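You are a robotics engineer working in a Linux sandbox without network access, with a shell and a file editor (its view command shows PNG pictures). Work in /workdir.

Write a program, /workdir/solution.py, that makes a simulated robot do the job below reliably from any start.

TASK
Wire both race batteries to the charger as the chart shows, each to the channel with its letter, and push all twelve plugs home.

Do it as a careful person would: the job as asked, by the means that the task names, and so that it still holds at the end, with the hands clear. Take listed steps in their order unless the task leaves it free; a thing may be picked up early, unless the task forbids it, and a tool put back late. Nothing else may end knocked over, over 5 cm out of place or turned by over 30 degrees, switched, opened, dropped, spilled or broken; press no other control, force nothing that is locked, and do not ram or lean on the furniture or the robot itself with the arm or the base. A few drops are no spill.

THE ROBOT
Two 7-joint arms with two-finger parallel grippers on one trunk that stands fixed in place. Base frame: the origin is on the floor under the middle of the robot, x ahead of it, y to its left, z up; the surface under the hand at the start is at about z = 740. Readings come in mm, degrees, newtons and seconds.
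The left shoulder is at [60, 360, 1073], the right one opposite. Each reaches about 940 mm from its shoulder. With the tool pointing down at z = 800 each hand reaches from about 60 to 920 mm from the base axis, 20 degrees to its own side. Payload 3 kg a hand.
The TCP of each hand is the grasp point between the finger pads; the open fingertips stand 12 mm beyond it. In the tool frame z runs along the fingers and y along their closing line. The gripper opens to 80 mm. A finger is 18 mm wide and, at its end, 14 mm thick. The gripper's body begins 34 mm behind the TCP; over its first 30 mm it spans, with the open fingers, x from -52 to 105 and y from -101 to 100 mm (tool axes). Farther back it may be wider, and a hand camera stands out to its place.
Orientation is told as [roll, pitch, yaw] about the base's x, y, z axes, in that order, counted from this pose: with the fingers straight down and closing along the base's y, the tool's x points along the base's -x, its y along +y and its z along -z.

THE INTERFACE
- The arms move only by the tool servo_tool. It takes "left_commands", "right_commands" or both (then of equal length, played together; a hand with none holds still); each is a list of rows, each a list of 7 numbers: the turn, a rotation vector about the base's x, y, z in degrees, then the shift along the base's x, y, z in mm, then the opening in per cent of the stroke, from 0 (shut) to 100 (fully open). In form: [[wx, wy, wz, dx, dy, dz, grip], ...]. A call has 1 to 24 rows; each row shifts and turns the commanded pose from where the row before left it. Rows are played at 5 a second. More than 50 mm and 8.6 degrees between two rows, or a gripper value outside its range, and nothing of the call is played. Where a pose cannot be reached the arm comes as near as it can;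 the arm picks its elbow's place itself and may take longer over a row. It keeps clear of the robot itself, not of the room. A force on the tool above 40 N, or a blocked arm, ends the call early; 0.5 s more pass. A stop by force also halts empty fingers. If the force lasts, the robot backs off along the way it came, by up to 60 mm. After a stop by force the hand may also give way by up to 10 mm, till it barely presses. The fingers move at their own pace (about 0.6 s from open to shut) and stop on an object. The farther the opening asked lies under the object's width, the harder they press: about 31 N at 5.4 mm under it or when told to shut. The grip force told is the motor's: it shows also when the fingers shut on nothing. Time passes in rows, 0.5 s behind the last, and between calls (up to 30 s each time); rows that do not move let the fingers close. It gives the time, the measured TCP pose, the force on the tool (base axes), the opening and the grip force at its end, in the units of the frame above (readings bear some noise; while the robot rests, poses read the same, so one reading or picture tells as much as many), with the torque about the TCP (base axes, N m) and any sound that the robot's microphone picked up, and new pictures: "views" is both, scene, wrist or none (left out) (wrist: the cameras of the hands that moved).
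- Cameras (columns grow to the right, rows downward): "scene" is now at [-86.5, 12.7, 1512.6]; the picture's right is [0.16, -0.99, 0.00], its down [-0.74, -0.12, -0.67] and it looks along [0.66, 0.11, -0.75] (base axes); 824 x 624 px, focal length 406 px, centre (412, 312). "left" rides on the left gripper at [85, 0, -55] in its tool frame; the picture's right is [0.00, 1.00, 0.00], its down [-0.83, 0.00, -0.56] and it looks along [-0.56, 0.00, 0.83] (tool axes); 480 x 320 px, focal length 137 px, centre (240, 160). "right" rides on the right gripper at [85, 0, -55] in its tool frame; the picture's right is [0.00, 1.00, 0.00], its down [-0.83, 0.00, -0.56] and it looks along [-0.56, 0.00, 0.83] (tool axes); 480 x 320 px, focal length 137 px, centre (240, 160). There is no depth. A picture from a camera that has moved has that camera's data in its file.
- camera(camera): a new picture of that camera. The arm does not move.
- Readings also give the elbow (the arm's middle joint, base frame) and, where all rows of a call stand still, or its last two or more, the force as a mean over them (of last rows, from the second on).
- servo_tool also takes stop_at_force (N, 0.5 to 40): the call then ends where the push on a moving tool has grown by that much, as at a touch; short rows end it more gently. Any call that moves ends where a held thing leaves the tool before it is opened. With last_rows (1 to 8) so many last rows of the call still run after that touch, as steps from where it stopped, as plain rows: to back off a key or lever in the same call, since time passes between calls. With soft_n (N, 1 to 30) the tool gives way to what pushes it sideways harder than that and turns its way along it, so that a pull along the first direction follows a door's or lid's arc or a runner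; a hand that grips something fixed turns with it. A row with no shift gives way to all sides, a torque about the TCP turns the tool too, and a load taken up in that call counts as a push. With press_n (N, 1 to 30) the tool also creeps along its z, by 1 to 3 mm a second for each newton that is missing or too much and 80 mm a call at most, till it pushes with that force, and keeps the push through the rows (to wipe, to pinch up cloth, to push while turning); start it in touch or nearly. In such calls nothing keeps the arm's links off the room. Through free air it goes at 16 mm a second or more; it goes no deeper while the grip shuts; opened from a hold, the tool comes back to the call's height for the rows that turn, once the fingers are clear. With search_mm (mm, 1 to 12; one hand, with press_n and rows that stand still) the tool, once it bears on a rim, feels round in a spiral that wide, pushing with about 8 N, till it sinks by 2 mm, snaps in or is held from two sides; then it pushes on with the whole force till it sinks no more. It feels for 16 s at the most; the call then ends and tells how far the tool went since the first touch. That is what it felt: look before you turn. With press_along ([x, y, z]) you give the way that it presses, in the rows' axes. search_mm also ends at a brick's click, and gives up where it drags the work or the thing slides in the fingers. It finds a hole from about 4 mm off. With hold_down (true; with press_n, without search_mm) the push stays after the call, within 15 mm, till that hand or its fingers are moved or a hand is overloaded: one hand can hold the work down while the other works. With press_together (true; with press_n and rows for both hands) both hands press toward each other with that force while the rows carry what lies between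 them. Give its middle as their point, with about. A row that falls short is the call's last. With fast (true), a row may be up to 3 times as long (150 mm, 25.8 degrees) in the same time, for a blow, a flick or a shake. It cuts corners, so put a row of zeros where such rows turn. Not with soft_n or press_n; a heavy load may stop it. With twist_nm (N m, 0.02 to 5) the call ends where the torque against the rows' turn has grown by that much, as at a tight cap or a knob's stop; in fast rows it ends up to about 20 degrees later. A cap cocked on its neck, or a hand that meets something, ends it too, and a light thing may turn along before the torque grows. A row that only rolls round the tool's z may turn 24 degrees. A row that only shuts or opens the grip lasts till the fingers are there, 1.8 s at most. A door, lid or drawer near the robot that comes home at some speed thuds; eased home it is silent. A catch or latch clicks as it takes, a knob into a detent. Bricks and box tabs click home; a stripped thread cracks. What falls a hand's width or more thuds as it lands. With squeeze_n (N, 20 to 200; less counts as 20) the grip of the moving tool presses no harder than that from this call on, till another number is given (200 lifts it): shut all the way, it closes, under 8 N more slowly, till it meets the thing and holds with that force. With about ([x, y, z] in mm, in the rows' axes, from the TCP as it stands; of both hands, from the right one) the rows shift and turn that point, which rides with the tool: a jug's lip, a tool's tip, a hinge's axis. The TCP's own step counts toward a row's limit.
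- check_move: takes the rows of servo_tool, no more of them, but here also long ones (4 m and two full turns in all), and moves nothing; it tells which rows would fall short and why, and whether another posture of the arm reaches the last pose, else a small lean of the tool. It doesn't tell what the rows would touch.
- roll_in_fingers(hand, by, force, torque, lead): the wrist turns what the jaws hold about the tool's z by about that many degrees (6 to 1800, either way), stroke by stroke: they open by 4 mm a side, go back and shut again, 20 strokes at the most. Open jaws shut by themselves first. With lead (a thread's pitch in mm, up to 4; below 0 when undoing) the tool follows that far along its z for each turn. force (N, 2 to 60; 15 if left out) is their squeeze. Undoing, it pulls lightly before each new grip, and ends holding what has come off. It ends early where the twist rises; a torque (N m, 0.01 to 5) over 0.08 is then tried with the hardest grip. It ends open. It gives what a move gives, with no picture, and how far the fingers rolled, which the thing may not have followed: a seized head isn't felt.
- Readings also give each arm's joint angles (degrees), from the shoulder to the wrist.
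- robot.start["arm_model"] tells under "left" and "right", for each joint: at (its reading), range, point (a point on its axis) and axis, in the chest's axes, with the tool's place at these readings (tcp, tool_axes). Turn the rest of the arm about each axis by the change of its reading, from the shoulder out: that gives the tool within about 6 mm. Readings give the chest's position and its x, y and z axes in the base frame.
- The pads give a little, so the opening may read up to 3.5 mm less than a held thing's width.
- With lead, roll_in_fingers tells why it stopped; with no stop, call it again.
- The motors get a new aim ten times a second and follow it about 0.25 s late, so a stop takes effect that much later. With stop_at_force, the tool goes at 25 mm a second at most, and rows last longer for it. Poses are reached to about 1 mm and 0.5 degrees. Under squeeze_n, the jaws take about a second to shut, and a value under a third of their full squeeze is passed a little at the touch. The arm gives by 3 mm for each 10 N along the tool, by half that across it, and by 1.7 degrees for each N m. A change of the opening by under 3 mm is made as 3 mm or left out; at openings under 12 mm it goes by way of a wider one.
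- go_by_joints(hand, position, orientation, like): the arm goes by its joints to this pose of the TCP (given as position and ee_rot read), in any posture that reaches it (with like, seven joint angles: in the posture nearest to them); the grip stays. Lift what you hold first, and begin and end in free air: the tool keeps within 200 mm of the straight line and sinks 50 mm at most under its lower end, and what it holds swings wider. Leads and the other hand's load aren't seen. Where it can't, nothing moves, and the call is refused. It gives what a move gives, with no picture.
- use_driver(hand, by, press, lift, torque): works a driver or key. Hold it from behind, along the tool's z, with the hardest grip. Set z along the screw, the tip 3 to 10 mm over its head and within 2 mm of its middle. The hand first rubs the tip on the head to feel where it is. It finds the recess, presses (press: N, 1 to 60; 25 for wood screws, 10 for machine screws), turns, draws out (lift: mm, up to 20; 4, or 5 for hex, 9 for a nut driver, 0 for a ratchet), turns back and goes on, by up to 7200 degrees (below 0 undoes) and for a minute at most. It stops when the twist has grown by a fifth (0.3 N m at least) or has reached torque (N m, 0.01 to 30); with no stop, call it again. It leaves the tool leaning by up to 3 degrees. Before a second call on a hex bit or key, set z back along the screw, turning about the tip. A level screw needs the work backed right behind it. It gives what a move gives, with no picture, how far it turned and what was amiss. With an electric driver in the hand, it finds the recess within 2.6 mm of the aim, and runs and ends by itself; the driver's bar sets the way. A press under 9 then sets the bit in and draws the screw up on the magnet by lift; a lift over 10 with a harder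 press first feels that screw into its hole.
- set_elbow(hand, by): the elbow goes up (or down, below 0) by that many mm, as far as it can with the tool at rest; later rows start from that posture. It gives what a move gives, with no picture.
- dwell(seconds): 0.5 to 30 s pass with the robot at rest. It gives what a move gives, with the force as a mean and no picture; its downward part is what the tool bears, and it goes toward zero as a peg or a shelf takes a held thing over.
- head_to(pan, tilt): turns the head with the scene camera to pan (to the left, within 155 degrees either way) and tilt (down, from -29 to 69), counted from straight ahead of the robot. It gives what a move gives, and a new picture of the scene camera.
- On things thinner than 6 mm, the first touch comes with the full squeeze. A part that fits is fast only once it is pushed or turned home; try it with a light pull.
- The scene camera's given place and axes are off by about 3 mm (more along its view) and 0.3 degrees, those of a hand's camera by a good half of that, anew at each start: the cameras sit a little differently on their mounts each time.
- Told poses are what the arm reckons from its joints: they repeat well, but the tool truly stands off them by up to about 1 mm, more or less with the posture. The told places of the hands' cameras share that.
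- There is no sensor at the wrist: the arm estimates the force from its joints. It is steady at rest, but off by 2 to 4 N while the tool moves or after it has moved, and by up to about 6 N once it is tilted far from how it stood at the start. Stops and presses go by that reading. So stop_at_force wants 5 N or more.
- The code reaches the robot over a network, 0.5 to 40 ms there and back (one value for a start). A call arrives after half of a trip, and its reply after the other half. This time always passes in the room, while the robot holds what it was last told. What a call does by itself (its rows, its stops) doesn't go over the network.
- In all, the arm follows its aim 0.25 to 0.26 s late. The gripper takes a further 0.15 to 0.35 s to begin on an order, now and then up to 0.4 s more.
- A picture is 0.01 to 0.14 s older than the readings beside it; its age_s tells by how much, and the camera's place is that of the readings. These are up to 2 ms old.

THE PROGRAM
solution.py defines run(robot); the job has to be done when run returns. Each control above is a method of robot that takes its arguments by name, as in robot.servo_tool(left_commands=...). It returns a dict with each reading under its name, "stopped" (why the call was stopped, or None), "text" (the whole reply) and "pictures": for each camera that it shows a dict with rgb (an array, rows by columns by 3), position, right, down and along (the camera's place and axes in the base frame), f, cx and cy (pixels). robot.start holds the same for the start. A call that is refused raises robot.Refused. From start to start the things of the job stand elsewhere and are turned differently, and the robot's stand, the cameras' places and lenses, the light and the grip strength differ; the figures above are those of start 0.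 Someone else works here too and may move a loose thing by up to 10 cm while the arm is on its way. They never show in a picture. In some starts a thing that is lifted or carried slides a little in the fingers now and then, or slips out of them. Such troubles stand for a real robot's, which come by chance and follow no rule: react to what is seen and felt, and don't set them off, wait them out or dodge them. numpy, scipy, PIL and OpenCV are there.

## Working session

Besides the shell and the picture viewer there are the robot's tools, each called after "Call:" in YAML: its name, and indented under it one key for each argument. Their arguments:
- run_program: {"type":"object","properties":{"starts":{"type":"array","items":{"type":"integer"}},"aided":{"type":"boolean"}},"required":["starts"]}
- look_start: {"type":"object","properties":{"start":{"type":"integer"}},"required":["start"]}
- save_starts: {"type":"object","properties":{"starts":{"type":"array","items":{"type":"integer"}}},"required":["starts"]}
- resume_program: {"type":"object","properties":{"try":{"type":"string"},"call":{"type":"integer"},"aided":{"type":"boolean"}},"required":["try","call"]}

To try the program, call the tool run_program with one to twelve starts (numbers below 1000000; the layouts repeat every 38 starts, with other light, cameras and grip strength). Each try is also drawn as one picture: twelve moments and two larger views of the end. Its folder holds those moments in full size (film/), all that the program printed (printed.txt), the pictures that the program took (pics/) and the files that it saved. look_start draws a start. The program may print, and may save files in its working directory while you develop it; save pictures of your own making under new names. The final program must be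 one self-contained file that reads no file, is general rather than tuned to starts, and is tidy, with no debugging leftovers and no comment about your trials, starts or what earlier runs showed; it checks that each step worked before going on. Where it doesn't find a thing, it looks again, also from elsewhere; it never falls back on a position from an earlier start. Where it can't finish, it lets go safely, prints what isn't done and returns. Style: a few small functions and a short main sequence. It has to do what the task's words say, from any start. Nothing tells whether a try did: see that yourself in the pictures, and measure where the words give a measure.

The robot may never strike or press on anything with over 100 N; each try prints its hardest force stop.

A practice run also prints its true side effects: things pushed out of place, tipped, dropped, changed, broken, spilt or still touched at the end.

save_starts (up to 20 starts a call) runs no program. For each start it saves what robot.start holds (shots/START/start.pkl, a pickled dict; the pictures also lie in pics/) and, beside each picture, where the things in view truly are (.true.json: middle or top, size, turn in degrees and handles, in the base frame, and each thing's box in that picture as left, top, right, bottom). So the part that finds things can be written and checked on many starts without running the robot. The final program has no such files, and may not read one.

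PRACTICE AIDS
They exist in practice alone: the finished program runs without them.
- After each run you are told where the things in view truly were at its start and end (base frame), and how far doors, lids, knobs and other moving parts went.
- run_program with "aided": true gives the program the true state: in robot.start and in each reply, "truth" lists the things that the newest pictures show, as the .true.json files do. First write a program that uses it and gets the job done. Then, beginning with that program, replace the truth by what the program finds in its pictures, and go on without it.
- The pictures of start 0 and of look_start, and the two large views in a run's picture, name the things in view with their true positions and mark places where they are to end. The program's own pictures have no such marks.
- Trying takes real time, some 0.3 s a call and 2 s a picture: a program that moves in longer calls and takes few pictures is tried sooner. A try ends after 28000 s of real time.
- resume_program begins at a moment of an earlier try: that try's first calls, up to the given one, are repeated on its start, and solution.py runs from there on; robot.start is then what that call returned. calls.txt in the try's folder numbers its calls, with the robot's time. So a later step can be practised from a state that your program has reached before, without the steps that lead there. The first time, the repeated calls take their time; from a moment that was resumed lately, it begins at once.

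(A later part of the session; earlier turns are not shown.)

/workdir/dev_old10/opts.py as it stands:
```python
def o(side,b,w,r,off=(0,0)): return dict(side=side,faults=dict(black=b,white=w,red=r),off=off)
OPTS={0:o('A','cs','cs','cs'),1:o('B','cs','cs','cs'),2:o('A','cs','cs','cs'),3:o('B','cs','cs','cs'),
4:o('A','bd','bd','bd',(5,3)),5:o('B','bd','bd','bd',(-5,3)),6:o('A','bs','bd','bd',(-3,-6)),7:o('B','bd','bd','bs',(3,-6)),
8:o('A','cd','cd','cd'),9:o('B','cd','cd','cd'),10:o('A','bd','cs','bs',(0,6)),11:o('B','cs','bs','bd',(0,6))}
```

```bash
cd /workdir; ls; python3 dev/sum.py '048_*' | cut -c1-260; wc -l dev/p*.py; cat dev/opts.py
```

```text
dev
dev_old1
dev_old10
dev_old11
dev_old2
dev_old3
dev_old4
dev_old5
dev_old6
dev_old7
dev_old8
dev_old9
pics
runs
shots
solution.py
start0
v
048_start1: cb.+ Ab~ Ab<4>.R+ cr.+ Ar<6>.rR+ not home: []
048_start10: cr.+ Br~ Br<9>........R-{it is home} Br~ Br~ cw.+ Bw~ Bw<13>.........-{not click home} Bw.....r+ not home: [('B', 'B', 'red')]
048_start11: cb.+ Ab<9>.........-{not click home} Ab{between the fingers} Ab~ Ab~ cr.+ Ar<-9>.r+ not home: [('A', 'A', 'black')]
048_start12: cr.+ Br~ Br<4>..R+ cw.+ Bw{on its way}F40 Bw.+ not home: []
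048_start2: cr.+ Br~ Br<6>........rR+ cb.+ Bb<4>..r+ not home: []
048_start3: cb.+ Ab<7>...+ cr.+ Ar<4>..r+ not home: []
048_start4: cr.+ Br~ Br<8>..rrR+ cb.+ Bb<6>..r+ not home: []
048_start5: cb.+ AbF40{on its way} Ab.+ cr.+ Ar<8>.........-{not click home} Ar{between the fingers} Ar~ Ar{between the fingers} not home: [('A', 'A', 'red')]
048_start6: cr.+ Br~ Br<-8>...+ cb.+ Bb<-9>...r+ not home: []
048_start7: cb.+ Ab~ Ab<5>.R+ cw.+ Aw~ Aw<6>..r+ not home: []
048_start8: cr.+ Br~ Br<5>..r+ cw.+ Bw~ Bw<8>..r+ not home: []
048_start9: cb.+ Ab<-6>.+ cw.+ Aw~ Aw<13>.........-{not click home} Aw~ Aw~ not home: [('A', 'A', 'white')]
  214 dev/p1_geo.py
  194 dev/p2_view.py
  152 dev/p3_plug.py
  150 dev/p4_hand.py
  159 dev/p5_plan.py
  572 dev/p6_task.py
   17 dev/pecks.py
   22 dev/pitch.py
 1480 total
def o(side,**leads): return dict(side=side,leads=leads)
OPTS={1:o('A',black=4,red=6),2:o('B',red=6,black=4),3:o('A',black=7,red=4),4:o('B',red=8,black=6),5:o('A',black=-8,red=8),6:o('B',red=-8,black=-9),
7:o('A',black=5,white=6),8:o('B',red=5,white=8),9:o('A',black=-6,white=13),10:o('B',red=9,white=13),11:o('A',black=9,red=-9),12:o('B',red=4,white=-9)}
```

```bash
cd /workdir; cat dev/p6_task.py
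```

```text
# ---------------------------------------------------------------- looking

SURVEY = [(-60, 10, 95, 0, 0), (-50, 40, 75, 60, 0), (-40, 55, 65, 0, -20), (-25, 75, 60, 0, 0), (-50, 95, 75, -70, 0),
          (-25, 75, 125, 0, 0)]
OUTLOOKS = [(0, 170, 125, -90, 20), (-50, 150, 125, 0, 20), (10, 270, 125, -90, 20), (40, 200, 125, 0, 10),
            (-25, 60, 125, 0, 0), (-130, 150, 125, -60, 25)]


def board_pose(hand, bench, x, y, z, yaw, pitch):
    """A pose given for the left hand in the board's frame, mirrored for the right."""
    return np.r_[bench.board.outward([x, hand.sign * y, z]), bench.board.yaw + hand.sign * yaw, pitch, 0]


def park(hand):
    pose = np.array([520.0, 430.0 * hand.sign, TABLE_HEIGHT + 220, -30.0 * hand.sign, 0, 0])
    try:
        hand.travel(pose, TABLE_HEIGHT + 170)
    except Trouble:
        hand.unwind(pose)


def find_bench(robot, home):
    for pan, tilt in ((0, 45), (20, 45), (-20, 45), (0, 35), (0, 58)):
        view = View(robot.head_to(pan=pan, tilt=tilt)["pictures"]["scene"])
        batteries = spot_batteries(view, TABLE_HEIGHT + BOARD_THICKNESS)
        if batteries:
            bench = Bench(batteries, home)
            bench.parts["charger"] = Frame(bench.board.outward([33, 0, SOCKET_HEIGHT["charger"]]), bench.board.yaw)
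            return bench
    raise Trouble("the batteries are not to be seen")


def survey(hand, bench, letter):
    """Measure the batteries and the charger with this hand's camera, and the camera's place on the hand."""
    hand.grip, views = 100.0, []
    groups = [[part] for part in bench.parts]
    for pose in SURVEY:
        hand.travel(board_pose(hand, bench, *pose), 0 if views else bench.safe)
        views.append(hand.look())
        if len(views) == 1:
            for part in [part for part in bench.parts if marks(bench, part)]:
                search_part(bench, part, views[0], 32 if part == "charger" else 20)
    fit_parts(bench, groups, views, hand.mount, reach=8.0)
    seen = fit_parts(bench, groups, views, hand.mount, reach=4.0)
    note("survey", hand.clock, seen, hand.mount.round(2), {k: (v.at.round(1).tolist(), round(v.yaw, 1)) for k, v in bench.parts.items()})  #dbg
    if any(count < 2 and marks(bench, part) for count, part in zip(seen, bench.parts)):
        raise Trouble("the sockets are not plainly seen")
    bench.lettering = battery_top(views[-1], bench.parts[letter])


def follow_board(hand, bench, key):
    """Look at the sockets again, as pushes may have shifted the board or a battery in its tray, or a plug may have come out."""
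    hand.grip = 100.0
    y = hand.sign * bench.board.inward(bench.socket(*key).at)[1]
    hand.travel(board_pose(hand, bench, -25, y, 125, 0, 0), bench.safe)
    view, before, was = hand.look(), dict(bench.parts), bench.socket(*key).at
    found = follow_lettering(bench, key[1], view)
    (seen,) = fit_parts(bench, [list(before)], [view], reach=6.0 if found else 16.0)
    if not (found or seen):
        raise Lost("the board is not where it was")
    if key[0] != "charger":
        fit_parts(bench, [[key[0]]], [view], reach=4.0)
    note("follow", hand.clock, seen, (bench.socket(*key).at - was).round(1), round(bench.parts[key[0]].yaw - before[key[0]].yaw, 1))  #dbg
    if np.linalg.norm(bench.socket(*key).at - was) < 0.8:
        bench.parts = before
    for done in [done for done in bench.home if done[1] == key[1]]:
        if socket_match(view, bench.socket(*done), done[0], done[2], 2.0)[0].max() > 0.78:
            print(f"{named(done)} has come out again")
            bench.home.remove(done)
    show(view, {}, hand)  #dbg


def locate(hand, bench, key, aloft):
    """A loose plug of this socket's colour, the view that shows it, and boxes round the other loose plugs.

    It is sought on the mat and then on the battery or, with aloft, there first.
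    """
    colour = key[2]
    mat = bench.board.outward([-20, hand.sign * 160, PLUG_HALF_HEIGHT]), 240
    battery = bench.parts[key[1]].outward([0, 18, PLUG_HALF_HEIGHT]), 100
    outlooks = [board_pose(hand, bench, *outlook) for outlook in OUTLOOKS]
    hand.grip = 100.0
    for area, outlook in itertools.product((battery, mat) if aloft else (mat, battery), outlooks):
        if not hand.can_travel(outlook, bench.safe):
            continue
        hand.travel(outlook, bench.safe)
        view = hand.look()
        loose = {name: find_plugs(view, bench, name, *(area if name == colour else mat)) for name in COLOURS}
        show(view, loose, hand)  #dbg
        count = sum((part, *key[1:]) not in bench.home for part in (key[1], "charger"))
        plugs = [plug for _, plug in sorted(loose[colour], key=lambda found: -found[0])][:count]
        if len(plugs) == 2 and hand.sign * plugs[0].inward(plugs[1].at)[1] < 0:
            plugs.reverse()
        if plugs:
            return plugs[0], view, [plug_box(plug, name) for name in COLOURS for _, plug in loose[name] if plug is not plugs[0]]
    raise Trouble(f"no loose {colour} plug is to be seen")


# ---------------------------------------------------------------- gripping plugs

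CARRY_PACE = 10.0  # mm a row: the lead drags round the battery's corner, and must do so gently
SQUARE_GAP = (8.5, 12.8)  # the fingers' gap when they lie flat on a plug's body


def check_held(hand, gaps=SQUARE_GAP):
    if not gaps[0] < hand.gap < gaps[1]:
        raise Trouble(f"the fingers do not hold the plug squarely (gap {hand.gap} mm)")


def straddle(hand, bench, colour, plug, view, grasp):
    """Look at a plug again from close by and set the open fingers astride it. Returns where it lies."""
    hand.grip = 55.0
    upright, leaning = (shifted(way.pick(hand, plug), 62 * UP) for way in (replace(grasp, lean=0, roll=0), grasp))
    hand.travel(upright if hand.can_travel(upright, bench.safe) else leaning, bench.safe)
    close = hand.look()
    seen, scores = fit_plug([view, close], bench, colour, plug)
    show(close, {colour: [(scores[1], seen)]}, hand)  #dbg
    turned, on_mat = wrap(plug.yaw - seen.yaw), plug.at[2] < bench.mat + RAISED
    if scores[1] < (0.35 if on_mat else 0.2) or abs(turned) > 20:
        raise (Aloft if on_mat else Trouble)("the plug is not where it was seen")
    plug = swivelled(seen, np.clip(turned, -4, 4) if grasp.skew else 0, -seen.pitch)
    plug.at[2] = max(bench.mat + PLUG_HALF_HEIGHT, plug.at[2] - 9)
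    pick = grasp.pick(hand, plug)
    hand.grip = grasp.gap / 0.8
    hand.move(raised(pick, hand.aim[2]))
    hand.settle(shifted(pick, 14 * UP))
    hand.feel(-14 * UP, 8.0, pace=3.0)
    return replace(plug, pitch=min(seen.pitch, 15.0) if seen.pitch > 3.5 else 0.0)


def lay_down(hand, bench, pose):
    """Set what the fingers hold on the mat, with the tool in this pose. It goes there as low as the way is clear."""
    over, points = shifted(pose, 10 * UP), np.vstack([finger_points(hand.gap), HAND_BODY])
    for height in (bench.mat + 45, bench.mat + 90, bench.safe):
        way = np.linspace(*hand.route(hand.aim, over, height)[:2], 20)
        if height > hand.aim[2] + 15 and clearance(points, way, bench.obstacles()) > 10:
            break
    note("   lay down at", round(height - bench.mat))  #dbg
    hand.travel(over, height, pace=CARRY_PACE)
    hand.feel(-10 * UP, 6.0, pace=3.0)


def grip(hand, plug, grasp):
    """Close on the plug between the fingers; one that lay askew gets a second squeeze to lie flat.

    A plug whose lead holds its tail up keeps that slant. Returns the grasp as it has turned out,
    and by how much the tool misses that, in its own axes.
    """
    if hand.at[2] > grasp.pose(replace(plug, pitch=0))[2] + 1.8:
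        raise Crowded("a finger has come down on something")
    hand.jaws(0)
    if grasp.skew or hand.gap > 11.5:
        hand.jaws(hand.gap + 4)
        hand.jaws(0)
    if hand.gap >= SQUARE_GAP[1]:
        raise Crowded("the plug does not lie flat between the fingers")
    check_held(hand)
    grasp = replace(grasp, lean=grasp.lean + plug.pitch)
    miss = (hand.at - grasp.pose(plug)[:3]) @ hand.axes * [1, 0, 1]
    note("   gripped", hand.clock, hand.gap, miss.round(1), round(plug.pitch))  #dbg
    return grasp, miss


# ---------------------------------------------------------------- seating plugs

PECKS = [(0, 0), (2.2, 0), (-2.2, 0), (1.1, 1.9), (-1.1, -1.9), (-1.1, 1.9), (1.1, -1.9), (4.4, 0), (-4.4, 0)]


def stand_by(helper, bench, key):
    """Wait over the charger's top, as near to this socket as leaves room for the other hand and as the arm reaches."""
    charger = bench.parts["charger"]
    y = np.clip(CHANNEL_SOCKETS[key[1]][key[2]] + 128 * helper.sign, -100, 100)
    helper.grip = 0.0
    for x, roll in ((40, 0), (22, 0), (22, 12), (22, 24)):
        pose = np.r_[charger.outward([x, y, CHARGER_BOX[1][2] + 24]), charger.yaw - 90 * helper.sign, -45, roll * helper.sign]
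        if helper.can_travel(pose, bench.safe + 20, shifted(pose, [8, 0, -30])):
            break
    if x < 40: note("   stand by", x, roll)  #dbg
    helper.travel(pose, bench.safe + 20)


@contextmanager
def held_down(helper):
    """While this lasts, the waiting hand bears on the charger and draws it back against the push."""
    if helper is None:
        yield
        return
    rest = helper.force
    try:
        if helper.feel(-16 * UP, 5.0, pace=1.5):
            raise Trouble("the charger's top was not felt")
        for depth in (8, 2, 2, 2, 2):
            if not helper.lean(-depth * UP) or (helper.force - rest) @ UP > 22:
                break
        helper.lean([-3.0, 0, 0])
        note("   hold", helper.clock, helper.force - rest)  #dbg
        yield
    finally:
        helper.relax()
        helper.move(shifted(helper.aim, 12 * UP))


class Push:
    """The way of a held plug into its socket. A depth is that of its tip below the socket's face."""

    def __init__(self, hand, helper, axis, nose, seat):
        self.hand, self.helper, self.axis, self.nose = hand, helper, axis, nose
        self.face, self.keeled = seat[:3] - nose * axis, False
        self.across, self.swing = hand.axes[:, 1], np.cross(hand.axes[:, 1], axis)
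        hand.resync()
        hand.lean(2 * axis, helper=helper)
        self.rest, hand.clicked = hand.force, False

    @property
    def depth(self):
        return (self.hand.at - self.face) @ self.axis

    @property
    def force(self):
        return (self.rest - self.hand.force) @ self.axis

    def go(self, depth, through, rows=1):
        """Aim at a depth on the line that runs through this point."""
        aim = through + (depth - (through - self.face) @ self.axis) * self.axis
        self.hand.lean(*[aim - self.hand.aim[:3]] * rows, helper=self.helper)

    def press(self, force):
        """Push on in steps that give way sideways, till the plug clicks, meets this force or keels over in the fingers.

        Returns the depth of its first touch.
        """
        hand, touch, loaded, self.keeled = self.hand, np.inf, None, False
        for _ in range(24):
            if self.force > 5:
                touch = min(touch, self.depth)
            if self.force > 11:
                loaded = hand.at if loaded is None else loaded
                way = hand.at - loaded
                self.keeled = abs(way @ self.swing) > max(1.6, 0.7 * way @ self.axis)
            if hand.clicked or self.keeled or self.force > force or np.linalg.norm(hand.force) > 34:
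                break
            if hand.gap < SQUARE_GAP[0] or self.depth > self.nose + 6:
                break
            side = hand.force - self.rest + self.force * self.axis
            step = np.interp(self.force, (4, 6, 16, 24), (2.0, 1.5, 1.5, 0.9)) * self.axis
            if not hand.lean(step + 0.12 * side * max(1 - 3 / (np.linalg.norm(side) + 0.1), 0), helper=self.helper):
                break
            note("     step", (hand.at - self.face - self.nose * self.axis).round(1), (hand.force - self.rest).round(1), self.helper.force if self.helper else "")  #dbg
        return touch

    def find_hole(self, pecks):
        """Try the tip at spots round the place of the socket till it sinks in. Returns how deep it went easily, or None.

        A hard push on the socket's face would turn the plug in the fingers, so the tip has to sink a little
        by itself first. Only the blade of a battery's white plug may catch at the very mouth.
        """
        clear, face = self.depth, 0.0
        least, surely = (3.0, 5.0) if self.nose > 10 else (1.3 if self.helper else -1.0, 6.5)
        for swing, side in pecks:
            self.go(clear, self.face + swing * self.swing + side * self.across)
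            face = min(face, self.press(9.0))
            if not self.hand.clicked and self.depth < 4.0:
                self.hand.waggle(self.axis, self.helper)
                self.press(9.0)
            easy = self.depth
            if easy > face + least:
                self.press(23.0)
            note("   peck", self.hand.clock, (swing, side), "touch %.1f easy %.1f depth %.1f force %.0f" % (face, easy, self.depth, self.force))  #dbg
            if self.keeled:
                break
            if self.hand.clicked or self.depth > np.clip(easy + 1.5, 2.0, surely):
                return easy
            clear = face - 4.0
            self.go(clear, self.hand.aim[:3])
        return None

    def take_anew(self, depth):
        """Let a plug that stands in its socket straighten itself, and grip it again as if it were this deep."""
        note("   regrip", self.hand.clock, round(self.depth, 1), round(self.force))  #dbg
        line = self.hand.at
        for gap, at, rows in ((0, self.depth, 1), (16, self.depth, 4), (16, depth, 1), (0, depth, 5)):
            self.hand.grip = gap / 0.8
            self.go(at, line, rows)

    def work_in(self, easy, mouth):
        """Push on a plug that sticks in its socket, with a new grip each time.

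        One that stands shallow in a battery might fall out when it is let go, so it is first rocked deeper.
        """
        hand = self.hand
        for _ in range(2):
            if self.helper is None and self.depth < 8 and not (hand.clicked or self.keeled):
                before = self.depth
                hand.rock(mouth)
                note("   rocked", hand.clock, round(before, 1), round(self.depth, 1), round(self.force), hand.clicked)  #dbg
                self.press(23.0)
                note("   after", round(self.depth, 1), round(self.force), hand.clicked, self.keeled)  #dbg
                easy += self.depth - before
        for _ in range(3):
            if hand.gap > SQUARE_GAP[0] and not (hand.clicked or self.keeled):
                self.take_anew(easy - 2)
                self.press(31.0)

    def bottom(self):
        """Push a battery's plug that has clicked right to the bottom, once as it is held and once gripped anew."""
        self.hand.clicked = False
        was = self.depth  #dbg
        self.press(22.0)
        note("   bottom", round(was, 1), round(self.depth, 1), round(self.force))  #dbg
        self.take_anew(min(self.depth, self.nose) - 1)
        was = self.depth  #dbg
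        self.press(24.0)
        note("   bottom", round(was, 1), round(self.depth, 1), round(self.force), self.hand.clicked)  #dbg


def push_home(hand, helper, bench, key, seat, pecks=PECKS):
    """Push the held plug into its socket. Returns whether it clicked; if it did not, it is drawn out again.

    One that sticks in a battery is let go instead, as a pull would lift the battery from its tray.
    """
    socket, nose = bench.socket(*key), NOSE[key[2]]
    axis = socket.axes[:, 0]
    with held_down(helper):
        push = Push(hand, helper, axis, nose, seat)
        easy = push.find_hole(pecks)
        sticks = easy is not None and push.force > 8 and (helper is None or push.depth > min(6.0, 0.6 * nose))
        if sticks:
            push.work_in(easy, socket.at)
        note("   pushed", hand.clock, hand.clicked, (hand.at - seat[:3]).round(1), hand.gap, "keeled" * bool(push.keeled))  #dbg
        clicked = hand.clicked
        if clicked and helper is None:
            push.bottom()
        hand.relax()
    if not clicked:
        spy(hand, None, seat)  #dbg
        if sticks and helper is None and not push.keeled:
            let_go(hand, bench)
            raise Trouble("the plug sticks before it is home")
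        hand.move(shifted(hand.aim, -(max(push.depth, 0) + 8) * axis), pace=3.0)
    return clicked


def level(hand, bench, seat):
    """Press the held plug on the charger's top till it lies level and then, with an eased grip, flush with the fingertips.

    Returns whether that is in reach.
    """
    check_held(hand)
    spots = (shifted(seat, bench.parts["charger"].axes @ [ahead, 0, CHARGER_BOX[1][2] + 23]) for ahead in (28, 20))
    above = next((spot for spot in spots if hand.can_travel(spot, spot[2], shifted(spot, -26 * UP))), None)
    if above is None:
        return False
    hand.travel(above, above[2], pace=CARRY_PACE)
    hand.feel(-20 * UP, 6.0, pace=1.5)
    rest = hand.force
    note("   touch", hand.clock, hand.at - above[:3] + 18.5 * UP, hand.force, hand.gap)  #dbg
    for ease in (True, False):
        for _ in range(12):
            if not hand.lean(-2 * UP) or (hand.force - rest) @ UP > 19:
                break
        note("   pressed", hand.clock, hand.at - above[:3] + 18.5 * UP, hand.force - rest, hand.gap)  #dbg
        hand.relax()
        hand.jaws(hand.gap - 0.8 if ease else 0)
    note("   levelled")  #dbg
    hand.move(above, pace=CARRY_PACE)
    return True


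def approach(bench, key, seat):
    """The pose from which a plug comes down to its socket."""
    return shifted(seat, 45 * UP - (NOSE[key[2]] + 12) * bench.socket(*key).axes[:, 0])


def carry(hand, bench, key, over):
    """Lift the held plug and bring it toward the charger by a way on which its lead does not hook round a battery.

    The lead of an inner socket has to cross the battery, so it goes high and turns last, to come down on top.
    """
    lifted = raised(hand.aim, bench.mat + 85)
    if abs(CHANNEL_SOCKETS[key[1]][key[2]]) < 45:
        high = raised(over, bench.mat + 150)
        hand.move(raised(lifted, high[2]), pace=25.0)
        hand.move(np.r_[high[:3], lifted[3:]], high, pace=15.0)
    else:
        ahead = max(bench.board.inward(lifted[:3])[0] + 30, 0)
        hand.move(lifted, shifted(lifted, -ahead * bench.board.axes[:, 0]), pace=25.0)


def line_up(hand, bench, key, seat):
    """Bring the held plug down in front of its socket."""
    axis = bench.socket(*key).axes[:, 0]
    before = shifted(seat, -(NOSE[key[2]] + 8) * axis)
    hand.move(approach(bench, key, seat), pace=CARRY_PACE)
    check_held(hand)
    hand.move(shifted(before, -4 * axis), pace=CARRY_PACE)
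    hand.settle(before)
    check_held(hand)
    spy(hand, key, seat)  #dbg


def let_go(hand, bench):
    hand.jaws(RELEASE_GAP)
    hand.feel(-(25 if abs(hand.aim[4]) < 30 else 60) * hand.axes[:, 2], 9.0, pace=5.0)
    hand.rise(bench.safe)


def seat_pose(hand, goal, grasp, miss):
    pose = grasp.put(hand, goal)
    return shifted(pose, tool_axes(pose) @ miss)


def has_slid(hand, goal, seat):
    view = hand.look()  #dbg
    show(view, {}, hand)  #dbg
    return droops(view, replace(goal, at=goal.at + hand.at - seat[:3]))  #dbg
    return droops(hand.look(), replace(goal, at=goal.at + hand.at - seat[:3]))


def into_charger(hand, helper, bench, key, goal, grasp, miss, wary):
    """Put the gripped plug home in the charger. One that has slid or misses its hole is first set right in the fingers."""
    seat = seat_pose(hand, goal, grasp, miss)
    carry(hand, bench, key, approach(bench, key, seat))
    line_up(hand, bench, key, seat)
    slid = wary and has_slid(hand, goal, seat)
    if not slid and push_home(hand, helper, bench, key, seat, PECKS[:1]):
        return
    if level(hand, bench, grasp.put(hand, goal)):
        seat = shifted(grasp.put(hand, goal), -0.7 * UP)
    elif slid:
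        raise Slid("the plug has slid in the fingers")
    line_up(hand, bench, key, seat)
    if not push_home(hand, helper, bench, key, seat):
        raise Trouble("the plug did not click home")


def into_battery(hand, helper, bench, key, goal, grasp, miss, wary):
    """Put the gripped plug home in the battery. A white one that lay on its narrow side is tried from two sides."""
    goals = [goal]
    if key[2] == "white" and hand.gap < 10.5:
        turned = seat_frame(hand, bench, key, 180)
        goals = [turned] * can_seat(hand, bench, grasp, turned) + goals
    hand.move(raised(hand.aim, bench.mat + 85), pace=25.0)
    for goal in goals:
        seat = seat_pose(hand, goal, grasp, miss)
        line_up(hand, bench, key, seat)
        if wary and len(goals) == 1 and has_slid(hand, goal, seat):
            raise Slid("the plug has slid in the fingers")
        if push_home(hand, helper, bench, key, seat):
            return
    raise Trouble("the plug did not click home")


def try_plug(hand, helper, bench, key, last):
    """Find a plug, grip it and put it home, or else on a better place; if it does not go home, lay it down again.

    Last is the trouble that ended the try before, if any.
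    """
    plug, view, clutter = locate(hand, bench, key, aloft=isinstance(last, Aloft))
    plan = choose_plan(hand, bench, key, plug, clutter, direct=not isinstance(last, Crowded))
    note("plan", key, tuple(plan.grasp.__dict__.values()), bench.board.inward(plan.goal.at).round(), round(plan.goal.yaw), plan.detour)  #dbg
    plug = straddle(hand, bench, key[2], plug, view, plan.grasp)
    if plan.detour:
        hand.jaws(0)
        check_held(hand, (0.8, 24.0))
        lay_down(hand, bench, plan.grasp.put(hand, plan.goal))
        return
    grasp, miss = grip(hand, plug, plan.grasp)
    back = hand.aim
    try:
        deliver = into_charger if key[0] == "charger" else into_battery
        deliver(hand, helper, bench, key, plan.goal, grasp, miss, wary=not isinstance(last, Slid))
    except Trouble:
        if key[0] == "charger":  # the lead has been drawn round, and would kink on the way back
            aside = Frame(bench.board.outward([20, 255 * hand.sign, PLUG_HALF_HEIGHT]), bench.board.yaw + 30 * hand.sign)
            back = plan.grasp.put(hand, next(free_places(hand, bench, key, aside, clutter), aside))
        if hand.grip == 0 and hand.gap > 1.5:
            lay_down(hand, bench, back)
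        raise
    bench.home.add(key)
    let_go(hand, bench)


# ---------------------------------------------------------------- the job

ORDER = {"A": ("black", "white", "red"), "B": ("red", "white", "black")}  # from the inner socket of each battery outward
TRIES = 16  # for the two plugs of a lead together, detours included


def missing(home, letter, colours=COLOURS):
    """The plugs of a side that are not home, the charger's first."""
    return [key for key in itertools.product(("charger", letter), letter, colours) if key not in home]


def measure(robot, hand, letter, home):
    """The bench as this side's hand finds it, or None."""
    for _ in range(2):
        try:
            bench = find_bench(robot, home)
            STATE["bench"] = bench  #dbg
            survey(hand, bench, letter)
            return bench
        except (Trouble, robot.Refused) as trouble:
            print(f"side {letter}: {trouble}")
        finally:
            withdraw(hand)
    return None


def connect(hand, other, bench, letter, colour):
    """Put both plugs of a lead home, with a fresh look before each try. Gives up where one trouble keeps coming back."""
    STATE["bench"] = bench  #dbg
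    last, repeats = None, 0
    for _ in range(TRIES):
        keys = missing(bench.home, letter, [colour])
        if not keys or repeats == 3:
            return
        helper = other if keys[0][0] == "charger" else None
        if helper is None:
            park(other)
        follow_board(hand, bench, keys[0])
        if keys != missing(bench.home, letter, [colour]):
            continue
        try:
            if helper:
                stand_by(helper, bench, keys[0])
            try_plug(hand, helper, bench, keys[0], last)
            if keys[0] in bench.home or not isinstance(last, Slid):
                last = None
        except Trouble as trouble:
            print(f"{named(keys[0])}: {trouble}")
            last, repeats = trouble, repeats + 1 if str(trouble) == str(last) else 0
        hand.jaws(26)
        hand.rise(bench.safe)


def wire(robot, hand, other, bench, letter):
    """Wire one battery, lead by lead, as far as that is not done yet. Returns the bench, or None if it is lost."""
    try:
        for colour in ORDER[letter]:
            connect(hand, other, bench, letter, colour)
        follow_board(hand, bench, (letter, letter, "white"))
    except (Trouble, robot.Refused) as trouble:
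        print(f"side {letter}: {trouble}")
        if isinstance(trouble, Lost):
            bench = None
    withdraw(other)
    withdraw(hand)
    return bench


def withdraw(hand):
    """Let go of whatever is held, and take the hand out of the way."""
    with suppress(Trouble, hand.robot.Refused):
        hand.resync()
        hand.jaws(26)
        hand.rise(TABLE_HEIGHT + 135)
        park(hand)


def run(robot):
    hands, home = {"A": Hand(robot, "left"), "B": Hand(robot, "right")}, set()
    for hand in hands.values():
        withdraw(hand)
    benches = {letter: measure(robot, hands[letter], letter, home) for letter in "BA"}
    for letter, other in ("AB", "BA") * 3:
        if missing(home, letter):
            bench = benches[letter] or measure(robot, hands[letter], letter, home)
            benches[letter] = bench and wire(robot, hands[letter], hands[other], bench, letter)
    left = [named(key) for letter in "AB" for key in missing(home, letter)]
    print("not home: " + "; ".join(left) if left else "all twelve plugs are home")
```

```bash
cd /workdir; cat dev/log.sh; for s in 5 10 11; do echo "=== $s"; dev/log.sh 048_start$s 150 'step' | tail -n 32; done
```

```text
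#!/bin/bash
# compact log of a run: dev/log.sh NAME [width] [extra pattern to drop]
sed -e 's/np.float64//g; s/, 0.0, 0, 0.0)/)/g; s/False/F/g; s/True/T/g; s/array(//g; s/  */ /g; s/heard None //; s/row [0-9]* (\(left\|right\) hand): //; s/it sank and bears again.*; th[e]* /sank /; s/\.\([] ]\)/\1/g; s/\[ /[/g; s/ p-\?0 / /g; s/truth-want //' runs/$1/printed.txt | grep -v '^ *$' | grep -v '^ see#[0-9]* [0-9.]* *$' | grep -v "^ step\|^options\|^survey\|^ hold\|sank${3:+\|$3}" | uniq | cut -c1-${2:-170}
=== 5
 peck 301.5 (0, 0) touch 0.0 easy 0.4 depth 0.4 force 12
 peck 309.7 (2.2, 0) touch 0.0 easy 0.5 depth 0.5 force 10
 peck 317.9 (-2.2, 0) touch 0.0 easy 0.6 depth 0.6 force 10
 peck 326.1 (1.1, 1.9) touch 0.0 easy 0.5 depth 0.5 force 12
 peck 334.2 (-1.1, -1.9) touch 0.0 easy 0.6 depth 0.6 force 10
 peck 342.5 (-1.1, 1.9) touch 0.0 easy 0.6 depth 0.6 force 11
 peck 350.7 (1.1, -1.9) touch 0.0 easy 0.6 depth 0.6 force 11
 peck 364.6 (4.4, 0) touch 0.0 easy 3.9 depth 5.0 force 26
 peck 373.0 (-4.4, 0) touch 0.0 easy 0.7 depth 0.7 force 11
 pushed 373.7 F [0.7 4.4 17.6] 11.1 
 held: [1 2 0] tilt 13 yaw 3.0
 lay down at 90
red plug of battery A: the plug did not click home
 lettering 0.82 [1 0.5]
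follow 393.8 6 [0.8 0.4 0 ] -0.1
 see#26 398.4 r 1.02 (-21 185 5) h21 e(-1 -1 -6) | b 0.48 (-54 99 6) h-97 e(32 66 -30) | b 0.46 (-54 125 6) h99 e(32 92 -30) | w 1.01 (-17 218 5) h-89
plan ('A', 'A', 'red') (30, F, 0.0, 0, 3) [-86 96 25] 90 F
 see#27 406.2 r 0.64 (-21 185 10) h17 p23 e(-0 -0 -2)
red plug of battery A: the plug does not lie flat between the fingers
 lettering 0.82 [0.5 -0 ]
follow 425.8 6 [0 0.2 0 ] -0.0
 see#29 430.3 r 1.06 (-22 185 5) h23 e(-1 -1 -6) | b 0.44 (-54 100 5) h-96 e(33 67 -30) | w 1.02 (26 219 6) h-89 e(1 1 0) | w 1.02 (-16 218 6) h-89 e(
plan ('A', 'A', 'red') (0, F, -8, 15, 0) [10 170 6] 7 T
 see#30 439.2 r 0.65 (-21 187 9) h18 p24 e(-0 -0 -2)
 lay down at 45
 lettering 0.85 [0.5 -0 ]
follow 459.8 6 [-0.1 0.1 0 ] 0.0
 see#32 464.4 r 0.82 (0 171 6) h8 e(0 -1 -6) | b 0.44 (-54 101 6) h-97 e(33 68 -30) | b 0.46 (-54 127 5) h98 e(32 95 -30) | w 0.99 (-17 221 6) h-90 e(
plan ('A', 'A', 'red') (15, F) [-86 96 25] 90 F
 see#33 471.8 r 0.67 (-0 172 9) h0 p25 e(-0 0 -2)
red plug of battery A: the plug does not lie flat between the fingers
not home: [('A', 'A', 'red')]
=== 10
 peck 537.3 (2.2, 0) touch 0.0 easy 2.2 depth 2.5 force 23
 peck 547.5 (-2.2, 0) touch 0.0 easy 0.5 depth 0.6 force 24
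 peck 559.2 (1.1, 1.9) touch 0.0 easy 0.9 depth 1.4 force 29
 peck 569.4 (-1.1, -1.9) touch 0.0 easy 0.9 depth 1.0 force 23
 peck 579.8 (-1.1, 1.9) touch 0.0 easy 0.8 depth 0.9 force 24
 peck 590.7 (1.1, -1.9) touch 0.0 easy 0.9 depth 1.0 force 25
 peck 602.5 (4.4, 0) touch 0.0 easy 3.0 depth 3.5 force 25
 peck 613.5 (-4.4, 0) touch 0.0 easy 1.2 depth 1.3 force 24
 pushed 614.2 F [0.3 -4.5 11.7] 10.8 
 held: [67 322 -44] tilt 90 yaw -179.0
 lay down at 90
white plug of battery B: the plug did not click home
 lettering 0.69 [0.5 -0.5]
follow 634.0 6 [0.7 -0.2 0 ] -0.1
 see#43 638.5 r 0.62 (37 -189 5) h-62 e(1 2 -4) | b 0.80 (-79 -216 6) h98 e(-0 -1 1) | b 0.50 (-112 -215 5) h90 e(0 -0 1) | w 0.82 (46 -210 5) h-31 e(
plan ('B', 'B', 'white') (15, F, 0.0, -20, 0.0) [-86 -100 25] -89 F
 see#44 647.1 w 0.68 (47 -212 10) h-27 p23 e(25 -429 5)
 gripped 655.3 11.4 [2.4 0 4.8] 15
 held: [67 318 -49] tilt 90 yaw -179.0
 droop 0.89
 peck 674.6 (0, 0) touch 0.0 easy 0.2 depth 0.3 force 24
 peck 685.6 (2.2, 0) touch 0.0 easy 0.1 depth 0.1 force 23
 peck 697.2 (-2.2, 0) touch 0.0 easy 2.1 depth 3.6 force 23
 peck 707.5 (1.1, 1.9) touch -0.1 easy -0.1 depth -0.0 force 26
 peck 720.6 (-1.1, -1.9) touch -0.1 easy 1.6 depth 4.0 force 24
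 rocked 723.1 4.0 8.0 9 T
 after 8.0 9 T F
 pushed 723.1 T [-0.2 -1.5 0 ] 11.4 
 bottom 8.0 8.1 29
 regrip 726.0 8.1 29
 bottom 7.0 7.5 25 F
not home: [('B', 'B', 'red')]
=== 11
 lettering 0.83 [0.5 0 ]
follow 295.9 10 [0.3 -0.3 0 ] 0.1
 see#19 300.5 r 0.96 (-71 216 6) h-89 e(-1 1 1) | r 0.84 (-113 216 5) h-89 e(-1 1 1) | b 0.78 (62 222 5) h27 e(-1 -1 -2) | w 1.02 (-16 218 6) h-88 e(-
plan ('A', 'A', 'black') (0, F, 0, 0, 0) [90 250 6] 32 T
 see#20 308.5 b 0.76 (63 222 6) h24 p13 e(-1 -0 -1)
 lay down at 45
 lettering 0.90 [0.5 0 ]
follow 327.8 8 [0.3 -0.1 0 ] -0.0
 see#22 335.8 r 0.94 (-71 215 5) h-88 e(-1 0 1) | r 0.85 (-113 216 6) h-88 e(-1 1 1) | b 0.74 (72 234 5) h30 p1 e(-0 0 -2) | w 1.04 (-16 218 6) h-88 e
plan ('charger', 'A', 'red') (0, F) [31 92 32] 2 F
 see#23 340.6 r 1.00 (-113 216 6) h-88 p1 e(-1 2 1)
 gripped 345.8 11.1 [0.4 0 0.2] 0
 held: [1 -0 -0] tilt 90 yaw -89.0
 droop 0.96
 peck 370.7 (0, 0) touch 0.0 easy 9.5 depth 14.6 force 8
 pushed 370.7 T [0.6 -0.3 0.1] 11.1 
 lettering 0.83 [0.5 -0.5]
follow 386.1 7 [0.4 -0.3 0 ] 0.1
 see#27 390.7 r 0.72 (-24 181 5) h13 e(-1 0 -0) | b 0.82 (62 221 5) h26 e(-1 -0 -2) | w 1.03 (-16 218 6) h-88 e(-1 1 1) | w 0.77 (26 219 6) h-87 e(-1 
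plan ('A', 'A', 'red') (20, F, 0.0, 5, 0.0) [-86 96 25] 92 F
 see#28 398.2 r 0.85 (-24 181 5) h13 p-3 e(-1 0 -1)
INJECT 11.2 0 -9
 held: [0 -1 -1] tilt 5 yaw 2.0
 droop 0.90
 peck 432.3 (0, 0) touch 0.0 easy 6.4 depth 6.9 force 24
 rocked 434.9 6.9 13.2 9 T
 after 13.2 9 T F
 pushed 434.9 T [0.9 0.6 0.8] 11.1 
 bottom 13.2 13.3 24
 regrip 437.7 13.3 24
 bottom 12.1 12.4 26 F
not home: [('A', 'A', 'black')]
```

```bash
cd /workdir; dev/log.sh 048_start10 170 'step\|lettering\|follow' | sed -n 8,42p; echo ======; dev/log.sh 048_start11 170 'step\|lettering\|follow' | sed -n 8,34p; ls runs/048_start5/ runs/048_start5/film; ls runs/048_start5/pics | tail -n 12
```

```text
 pushed 88.8 T [-1.1 -0.7 -0.3] 11.1 
 see#7 108.9 r 0.94 (15 -144 5) h-34 e(-0 2 -2) | b 0.88 (-70 -215 5) h91 e(1 -1 1) | b 0.54 (-112 -215 6) h91 e(1 -0 1) | w 0.82 (84 -218 5) h90 e(63 -435 1) | w 0.80 (1
plan ('B', 'B', 'red') (15, F, 8, 15, 0) [60 -250 6] -38 T
 see#8 117.2 r 0.80 (15 -145 8) h-27 p15 e(-1 1 -0)
 lay down at 45
 see#10 143.4 r 1.09 (50 -233 5) h-48 e(0 1 -0) | b 0.86 (-70 -215 5) h91 e(1 -1 1) | b 0.54 (-112 -215 6) h91 e(1 -0 1) | w 0.83 (84 -218 5) h90 e(63 -435 1) | w 0.75 (1
plan ('B', 'B', 'red') (30, F, 0.0, -15, 3) [-86 -68 25] -89 F
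 see#11 152.7 r 0.92 (50 -233 4) h-47 e(0 1 -2)
INJECT 11.1 0 9
 held: [-0 -1 3] tilt 11 yaw -174.0
 droop 1.00
 peck 187.3 (0, 0) touch 0.0 easy 3.6 depth 3.7 force 24
 peck 199.0 (2.2, 0) touch 0.0 easy 3.9 depth 4.0 force 25
 peck 208.2 (-2.2, 0) touch 0.0 easy 4.2 depth 4.5 force 24
 peck 220.6 (1.1, 1.9) touch 0.0 easy 3.8 depth 3.9 force 24
 peck 230.5 (-1.1, -1.9) touch 0.0 easy 4.3 depth 4.7 force 25
 peck 239.8 (-1.1, 1.9) touch 0.0 easy 4.4 depth 4.7 force 23
 peck 249.0 (1.1, -1.9) touch 0.0 easy 4.3 depth 4.4 force 28
 peck 260.4 (4.4, 0) touch 0.0 easy 6.9 depth 8.8 force 25
 regrip 260.4 8.8 25
 pushed 265.4 F [0.1 5 8.8] 3.9 
 held: [1 -36 -4] tilt 59 yaw -172.0
red plug of battery B: the plug sticks before it is home
 see#16 284.9 b 0.88 (-70 -215 5) h91 e(1 -1 1) | b 0.55 (-112 -215 6) h91 e(0 -0 1) | w 0.79 (84 -218 5) h90 e(62 -434 1) | w 0.79 (126 -218 6) h90 e(104 -434 1)
 see#17 290.9 b 1.06 (-112 -216 5) h91 e(-0 -1 1) | b 0.94 (-70 -215 5) h91 e(0 -1 1) | w 0.43 (83 -218 6) h91 e(62 -434 1) | w 0.52 (128 -218 5) h86 e(106 -434 1)
 see#18 296.9 b 0.58 (-70 -215 5) h93 e(-0 -1 1) | w 0.66 (84 -217 5) h89 e(62 -434 1)
 see#19 302.8 b 1.10 (-70 -215 6) h92 e(0 -0 1) | b 0.79 (-111 -215 6) h90 e(1 0 1) | w 0.74 (84 -217 5) h91 e(62 -434 1) | w 0.78 (126 -218 6) h90 e(104 -434 1)
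 see#20 307.5 b 0.90 (-112 -216 6) h91 e(0 -1 1) | b 0.78 (-70 -215 5) h90 e(0 -1 1)
 see#21 312.9 b 0.85 (-70 -215 6) h91 e(0 -1 1) | b 0.89 (-112 -215 5) h91 e(0 0 1) | w 0.64 (84 -218 5) h90 e(63 -434 1) | w 0.75 (126 -218 5) h92 e(105 -434 1)
 see#22 317.9 b 0.91 (-70 -216 5) h91 e(1 -1 1) | b 0.62 (-112 -215 5) h91 e(0 -0 1) | w 0.82 (126 -218 6) h90 p1 e(104 -434 1) | w 0.76 (84 -218 5) h89 e(62 -435 1)
 see#23 323.6 r 1.04 (-85 -106 31) h-80 e(1 1 -2) | r 0.48 (-88 -77 31) h105 e(-3 30 -2) | b 1.09 (-113 -216 5) h91 e(-0 -1 1) | b 0.91 (-70 -215 5) h92 e(0 -1 1) | w 0.5
plan ('B', 'B', 'red') (0, F, 0, 0, 0) [60 -250 6] -38 T
 see#24 331.1 r 0.80 (-85 -106 33) h-76 p14 e(0 1 0)
 lay down at 90
 see#26 361.5 r 1.06 (44 -223 5) h-69 e(1 2 -4) | b 0.74 (-70 -215 5) h91 e(0 -1 1) | b 0.49 (-112 -215 6) h91 e(0 -0 1) | w 0.80 (126 -218 6) h90 e(104 -434 1) | w 0.81 
======
 pushed 87.1 T [-1.1 -0.3 -0.4] 11.1 
 see#7 106.9 r 0.94 (-71 216 6) h-89 e(-0 2 1) | r 0.82 (-113 216 5) h-88 e(-0 1 1) | b 0.77 (34 161 6) h4 e(-1 0 -0) | w 1.00 (-16 219 6) h-88 e(-1 1 1) | w 0.93 (26 219
plan ('A', 'A', 'black') (30, F, 0.0, -15, 3) [-86 32 25] 92 F
 see#8 113.4 b 0.82 (34 160 5) h4 e(-1 -0 -1)
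INJECT 10.8 0 9
 held: [0 0 -3] tilt 12 yaw 1.0
 droop 0.98
 peck 144.6 (0, 0) touch -2.3 easy -2.2 depth -2.2 force 10
 peck 152.8 (2.2, 0) touch -2.3 easy -1.9 depth -1.9 force 12
 peck 161.0 (-2.2, 0) touch -2.3 easy -1.7 depth -1.7 force 12
 peck 169.2 (1.1, 1.9) touch -2.3 easy -1.7 depth -1.7 force 12
 peck 177.4 (-1.1, -1.9) touch -2.3 easy -1.7 depth -1.7 force 12
 peck 185.6 (-1.1, 1.9) touch -2.3 easy -1.4 depth -1.4 force 11
 peck 193.8 (1.1, -1.9) touch -2.3 easy -1.6 depth -1.6 force 12
 peck 202.0 (4.4, 0) touch -2.3 easy -1.9 depth -1.9 force 13
 peck 210.2 (-4.4, 0) touch -2.3 easy -1.5 depth -1.5 force 11
 pushed 210.9 F [0.1 5.4 20.5] 10.9 
 held: [-1 1 -3] tilt 17 yaw 1.0
 lay down at 90
black plug of battery A: the plug did not click home
 see#13 236.4 r 0.96 (-72 215 6) h-89 e(-2 1 1) | r 0.84 (-113 215 5) h-88 e(-1 1 1) | b 0.67 (34 157 5) h6 e(-1 -1 -4) | w 1.01 (-16 218 6) h-88 e(-1 1 1) | w 0.95 (26 2
plan ('A', 'A', 'black') (30, F, 0.0, -20, 3) [-86 32 25] 92 F
 see#14 243.0 b 0.57 (34 159 9) h-2 p22 e(-1 0 -1)
black plug of battery A: the plug does not lie flat between the fingers
 see#16 266.9 r 0.95 (-71 215 6) h-89 e(-1 1 1) | r 0.81 (-113 215 6) h-88 e(-1 1 1) | b 0.64 (32 154 5) h4 e(-1 -1 -4) | w 0.98 (26 218 5) h-88 e(-1 0 1) | w 0.98 (-16 2
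plan ('A', 'A', 'black') (15, F, -8, 0, 0) [90 250 6] 32 T
 see#17 274.2 b 0.66 (32 156 10) h-6 p24 e(-1 0 -0)
runs/048_start5/:
calls.txt
film
film.png
pics
printed.txt
see001.jpg
see001.pkl
see002.jpg
see002.pkl
see003.jpg
see003.pkl
see004.jpg
see004.pkl
see005.jpg
see005.pkl
see006.jpg
see006.pkl
see007.jpg
see007.pkl
see008.jpg
see008.pkl
see009.jpg
see009.pkl
see010.jpg
see010.pkl
see011.jpg
see011.pkl
see012.jpg
see012.pkl
see013.jpg
see013.pkl
see014.jpg
see014.pkl
see015.jpg
see015.pkl
see016.jpg
see016.pkl
see017.jpg
see017.pkl
see018.jpg
see018.pkl
see019.jpg
see019.pkl
see020.jpg
see020.pkl
see021.jpg
see021.pkl
see022.jpg
see022.pkl
see023.jpg
see023.pkl
see024.jpg
see024.pkl
see025.jpg
see025.pkl
see026.jpg
see026.pkl
see027.jpg
see027.pkl
see028.jpg
see028.pkl
see029.jpg
see029.pkl
see030.jpg
see030.pkl
see031.jpg
see031.pkl
see032.jpg
see032.pkl
see033.jpg
see033.pkl
solution.py

runs/048_start5/film:
00_0s.png
01_20s.png
02_48s.png
03_78s.png
04_100s.png
05_126s.png
06_157s.png
07_195s.png
08_245s.png
09_320s.png
10_394s.png
11_486s.png
425_left.json
425_left.png
429_left.json
429_left.png
442_left.json
442_left.png
455_left.json
455_left.png
460_left.json
460_left.png
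469_left.json
469_left.png
```

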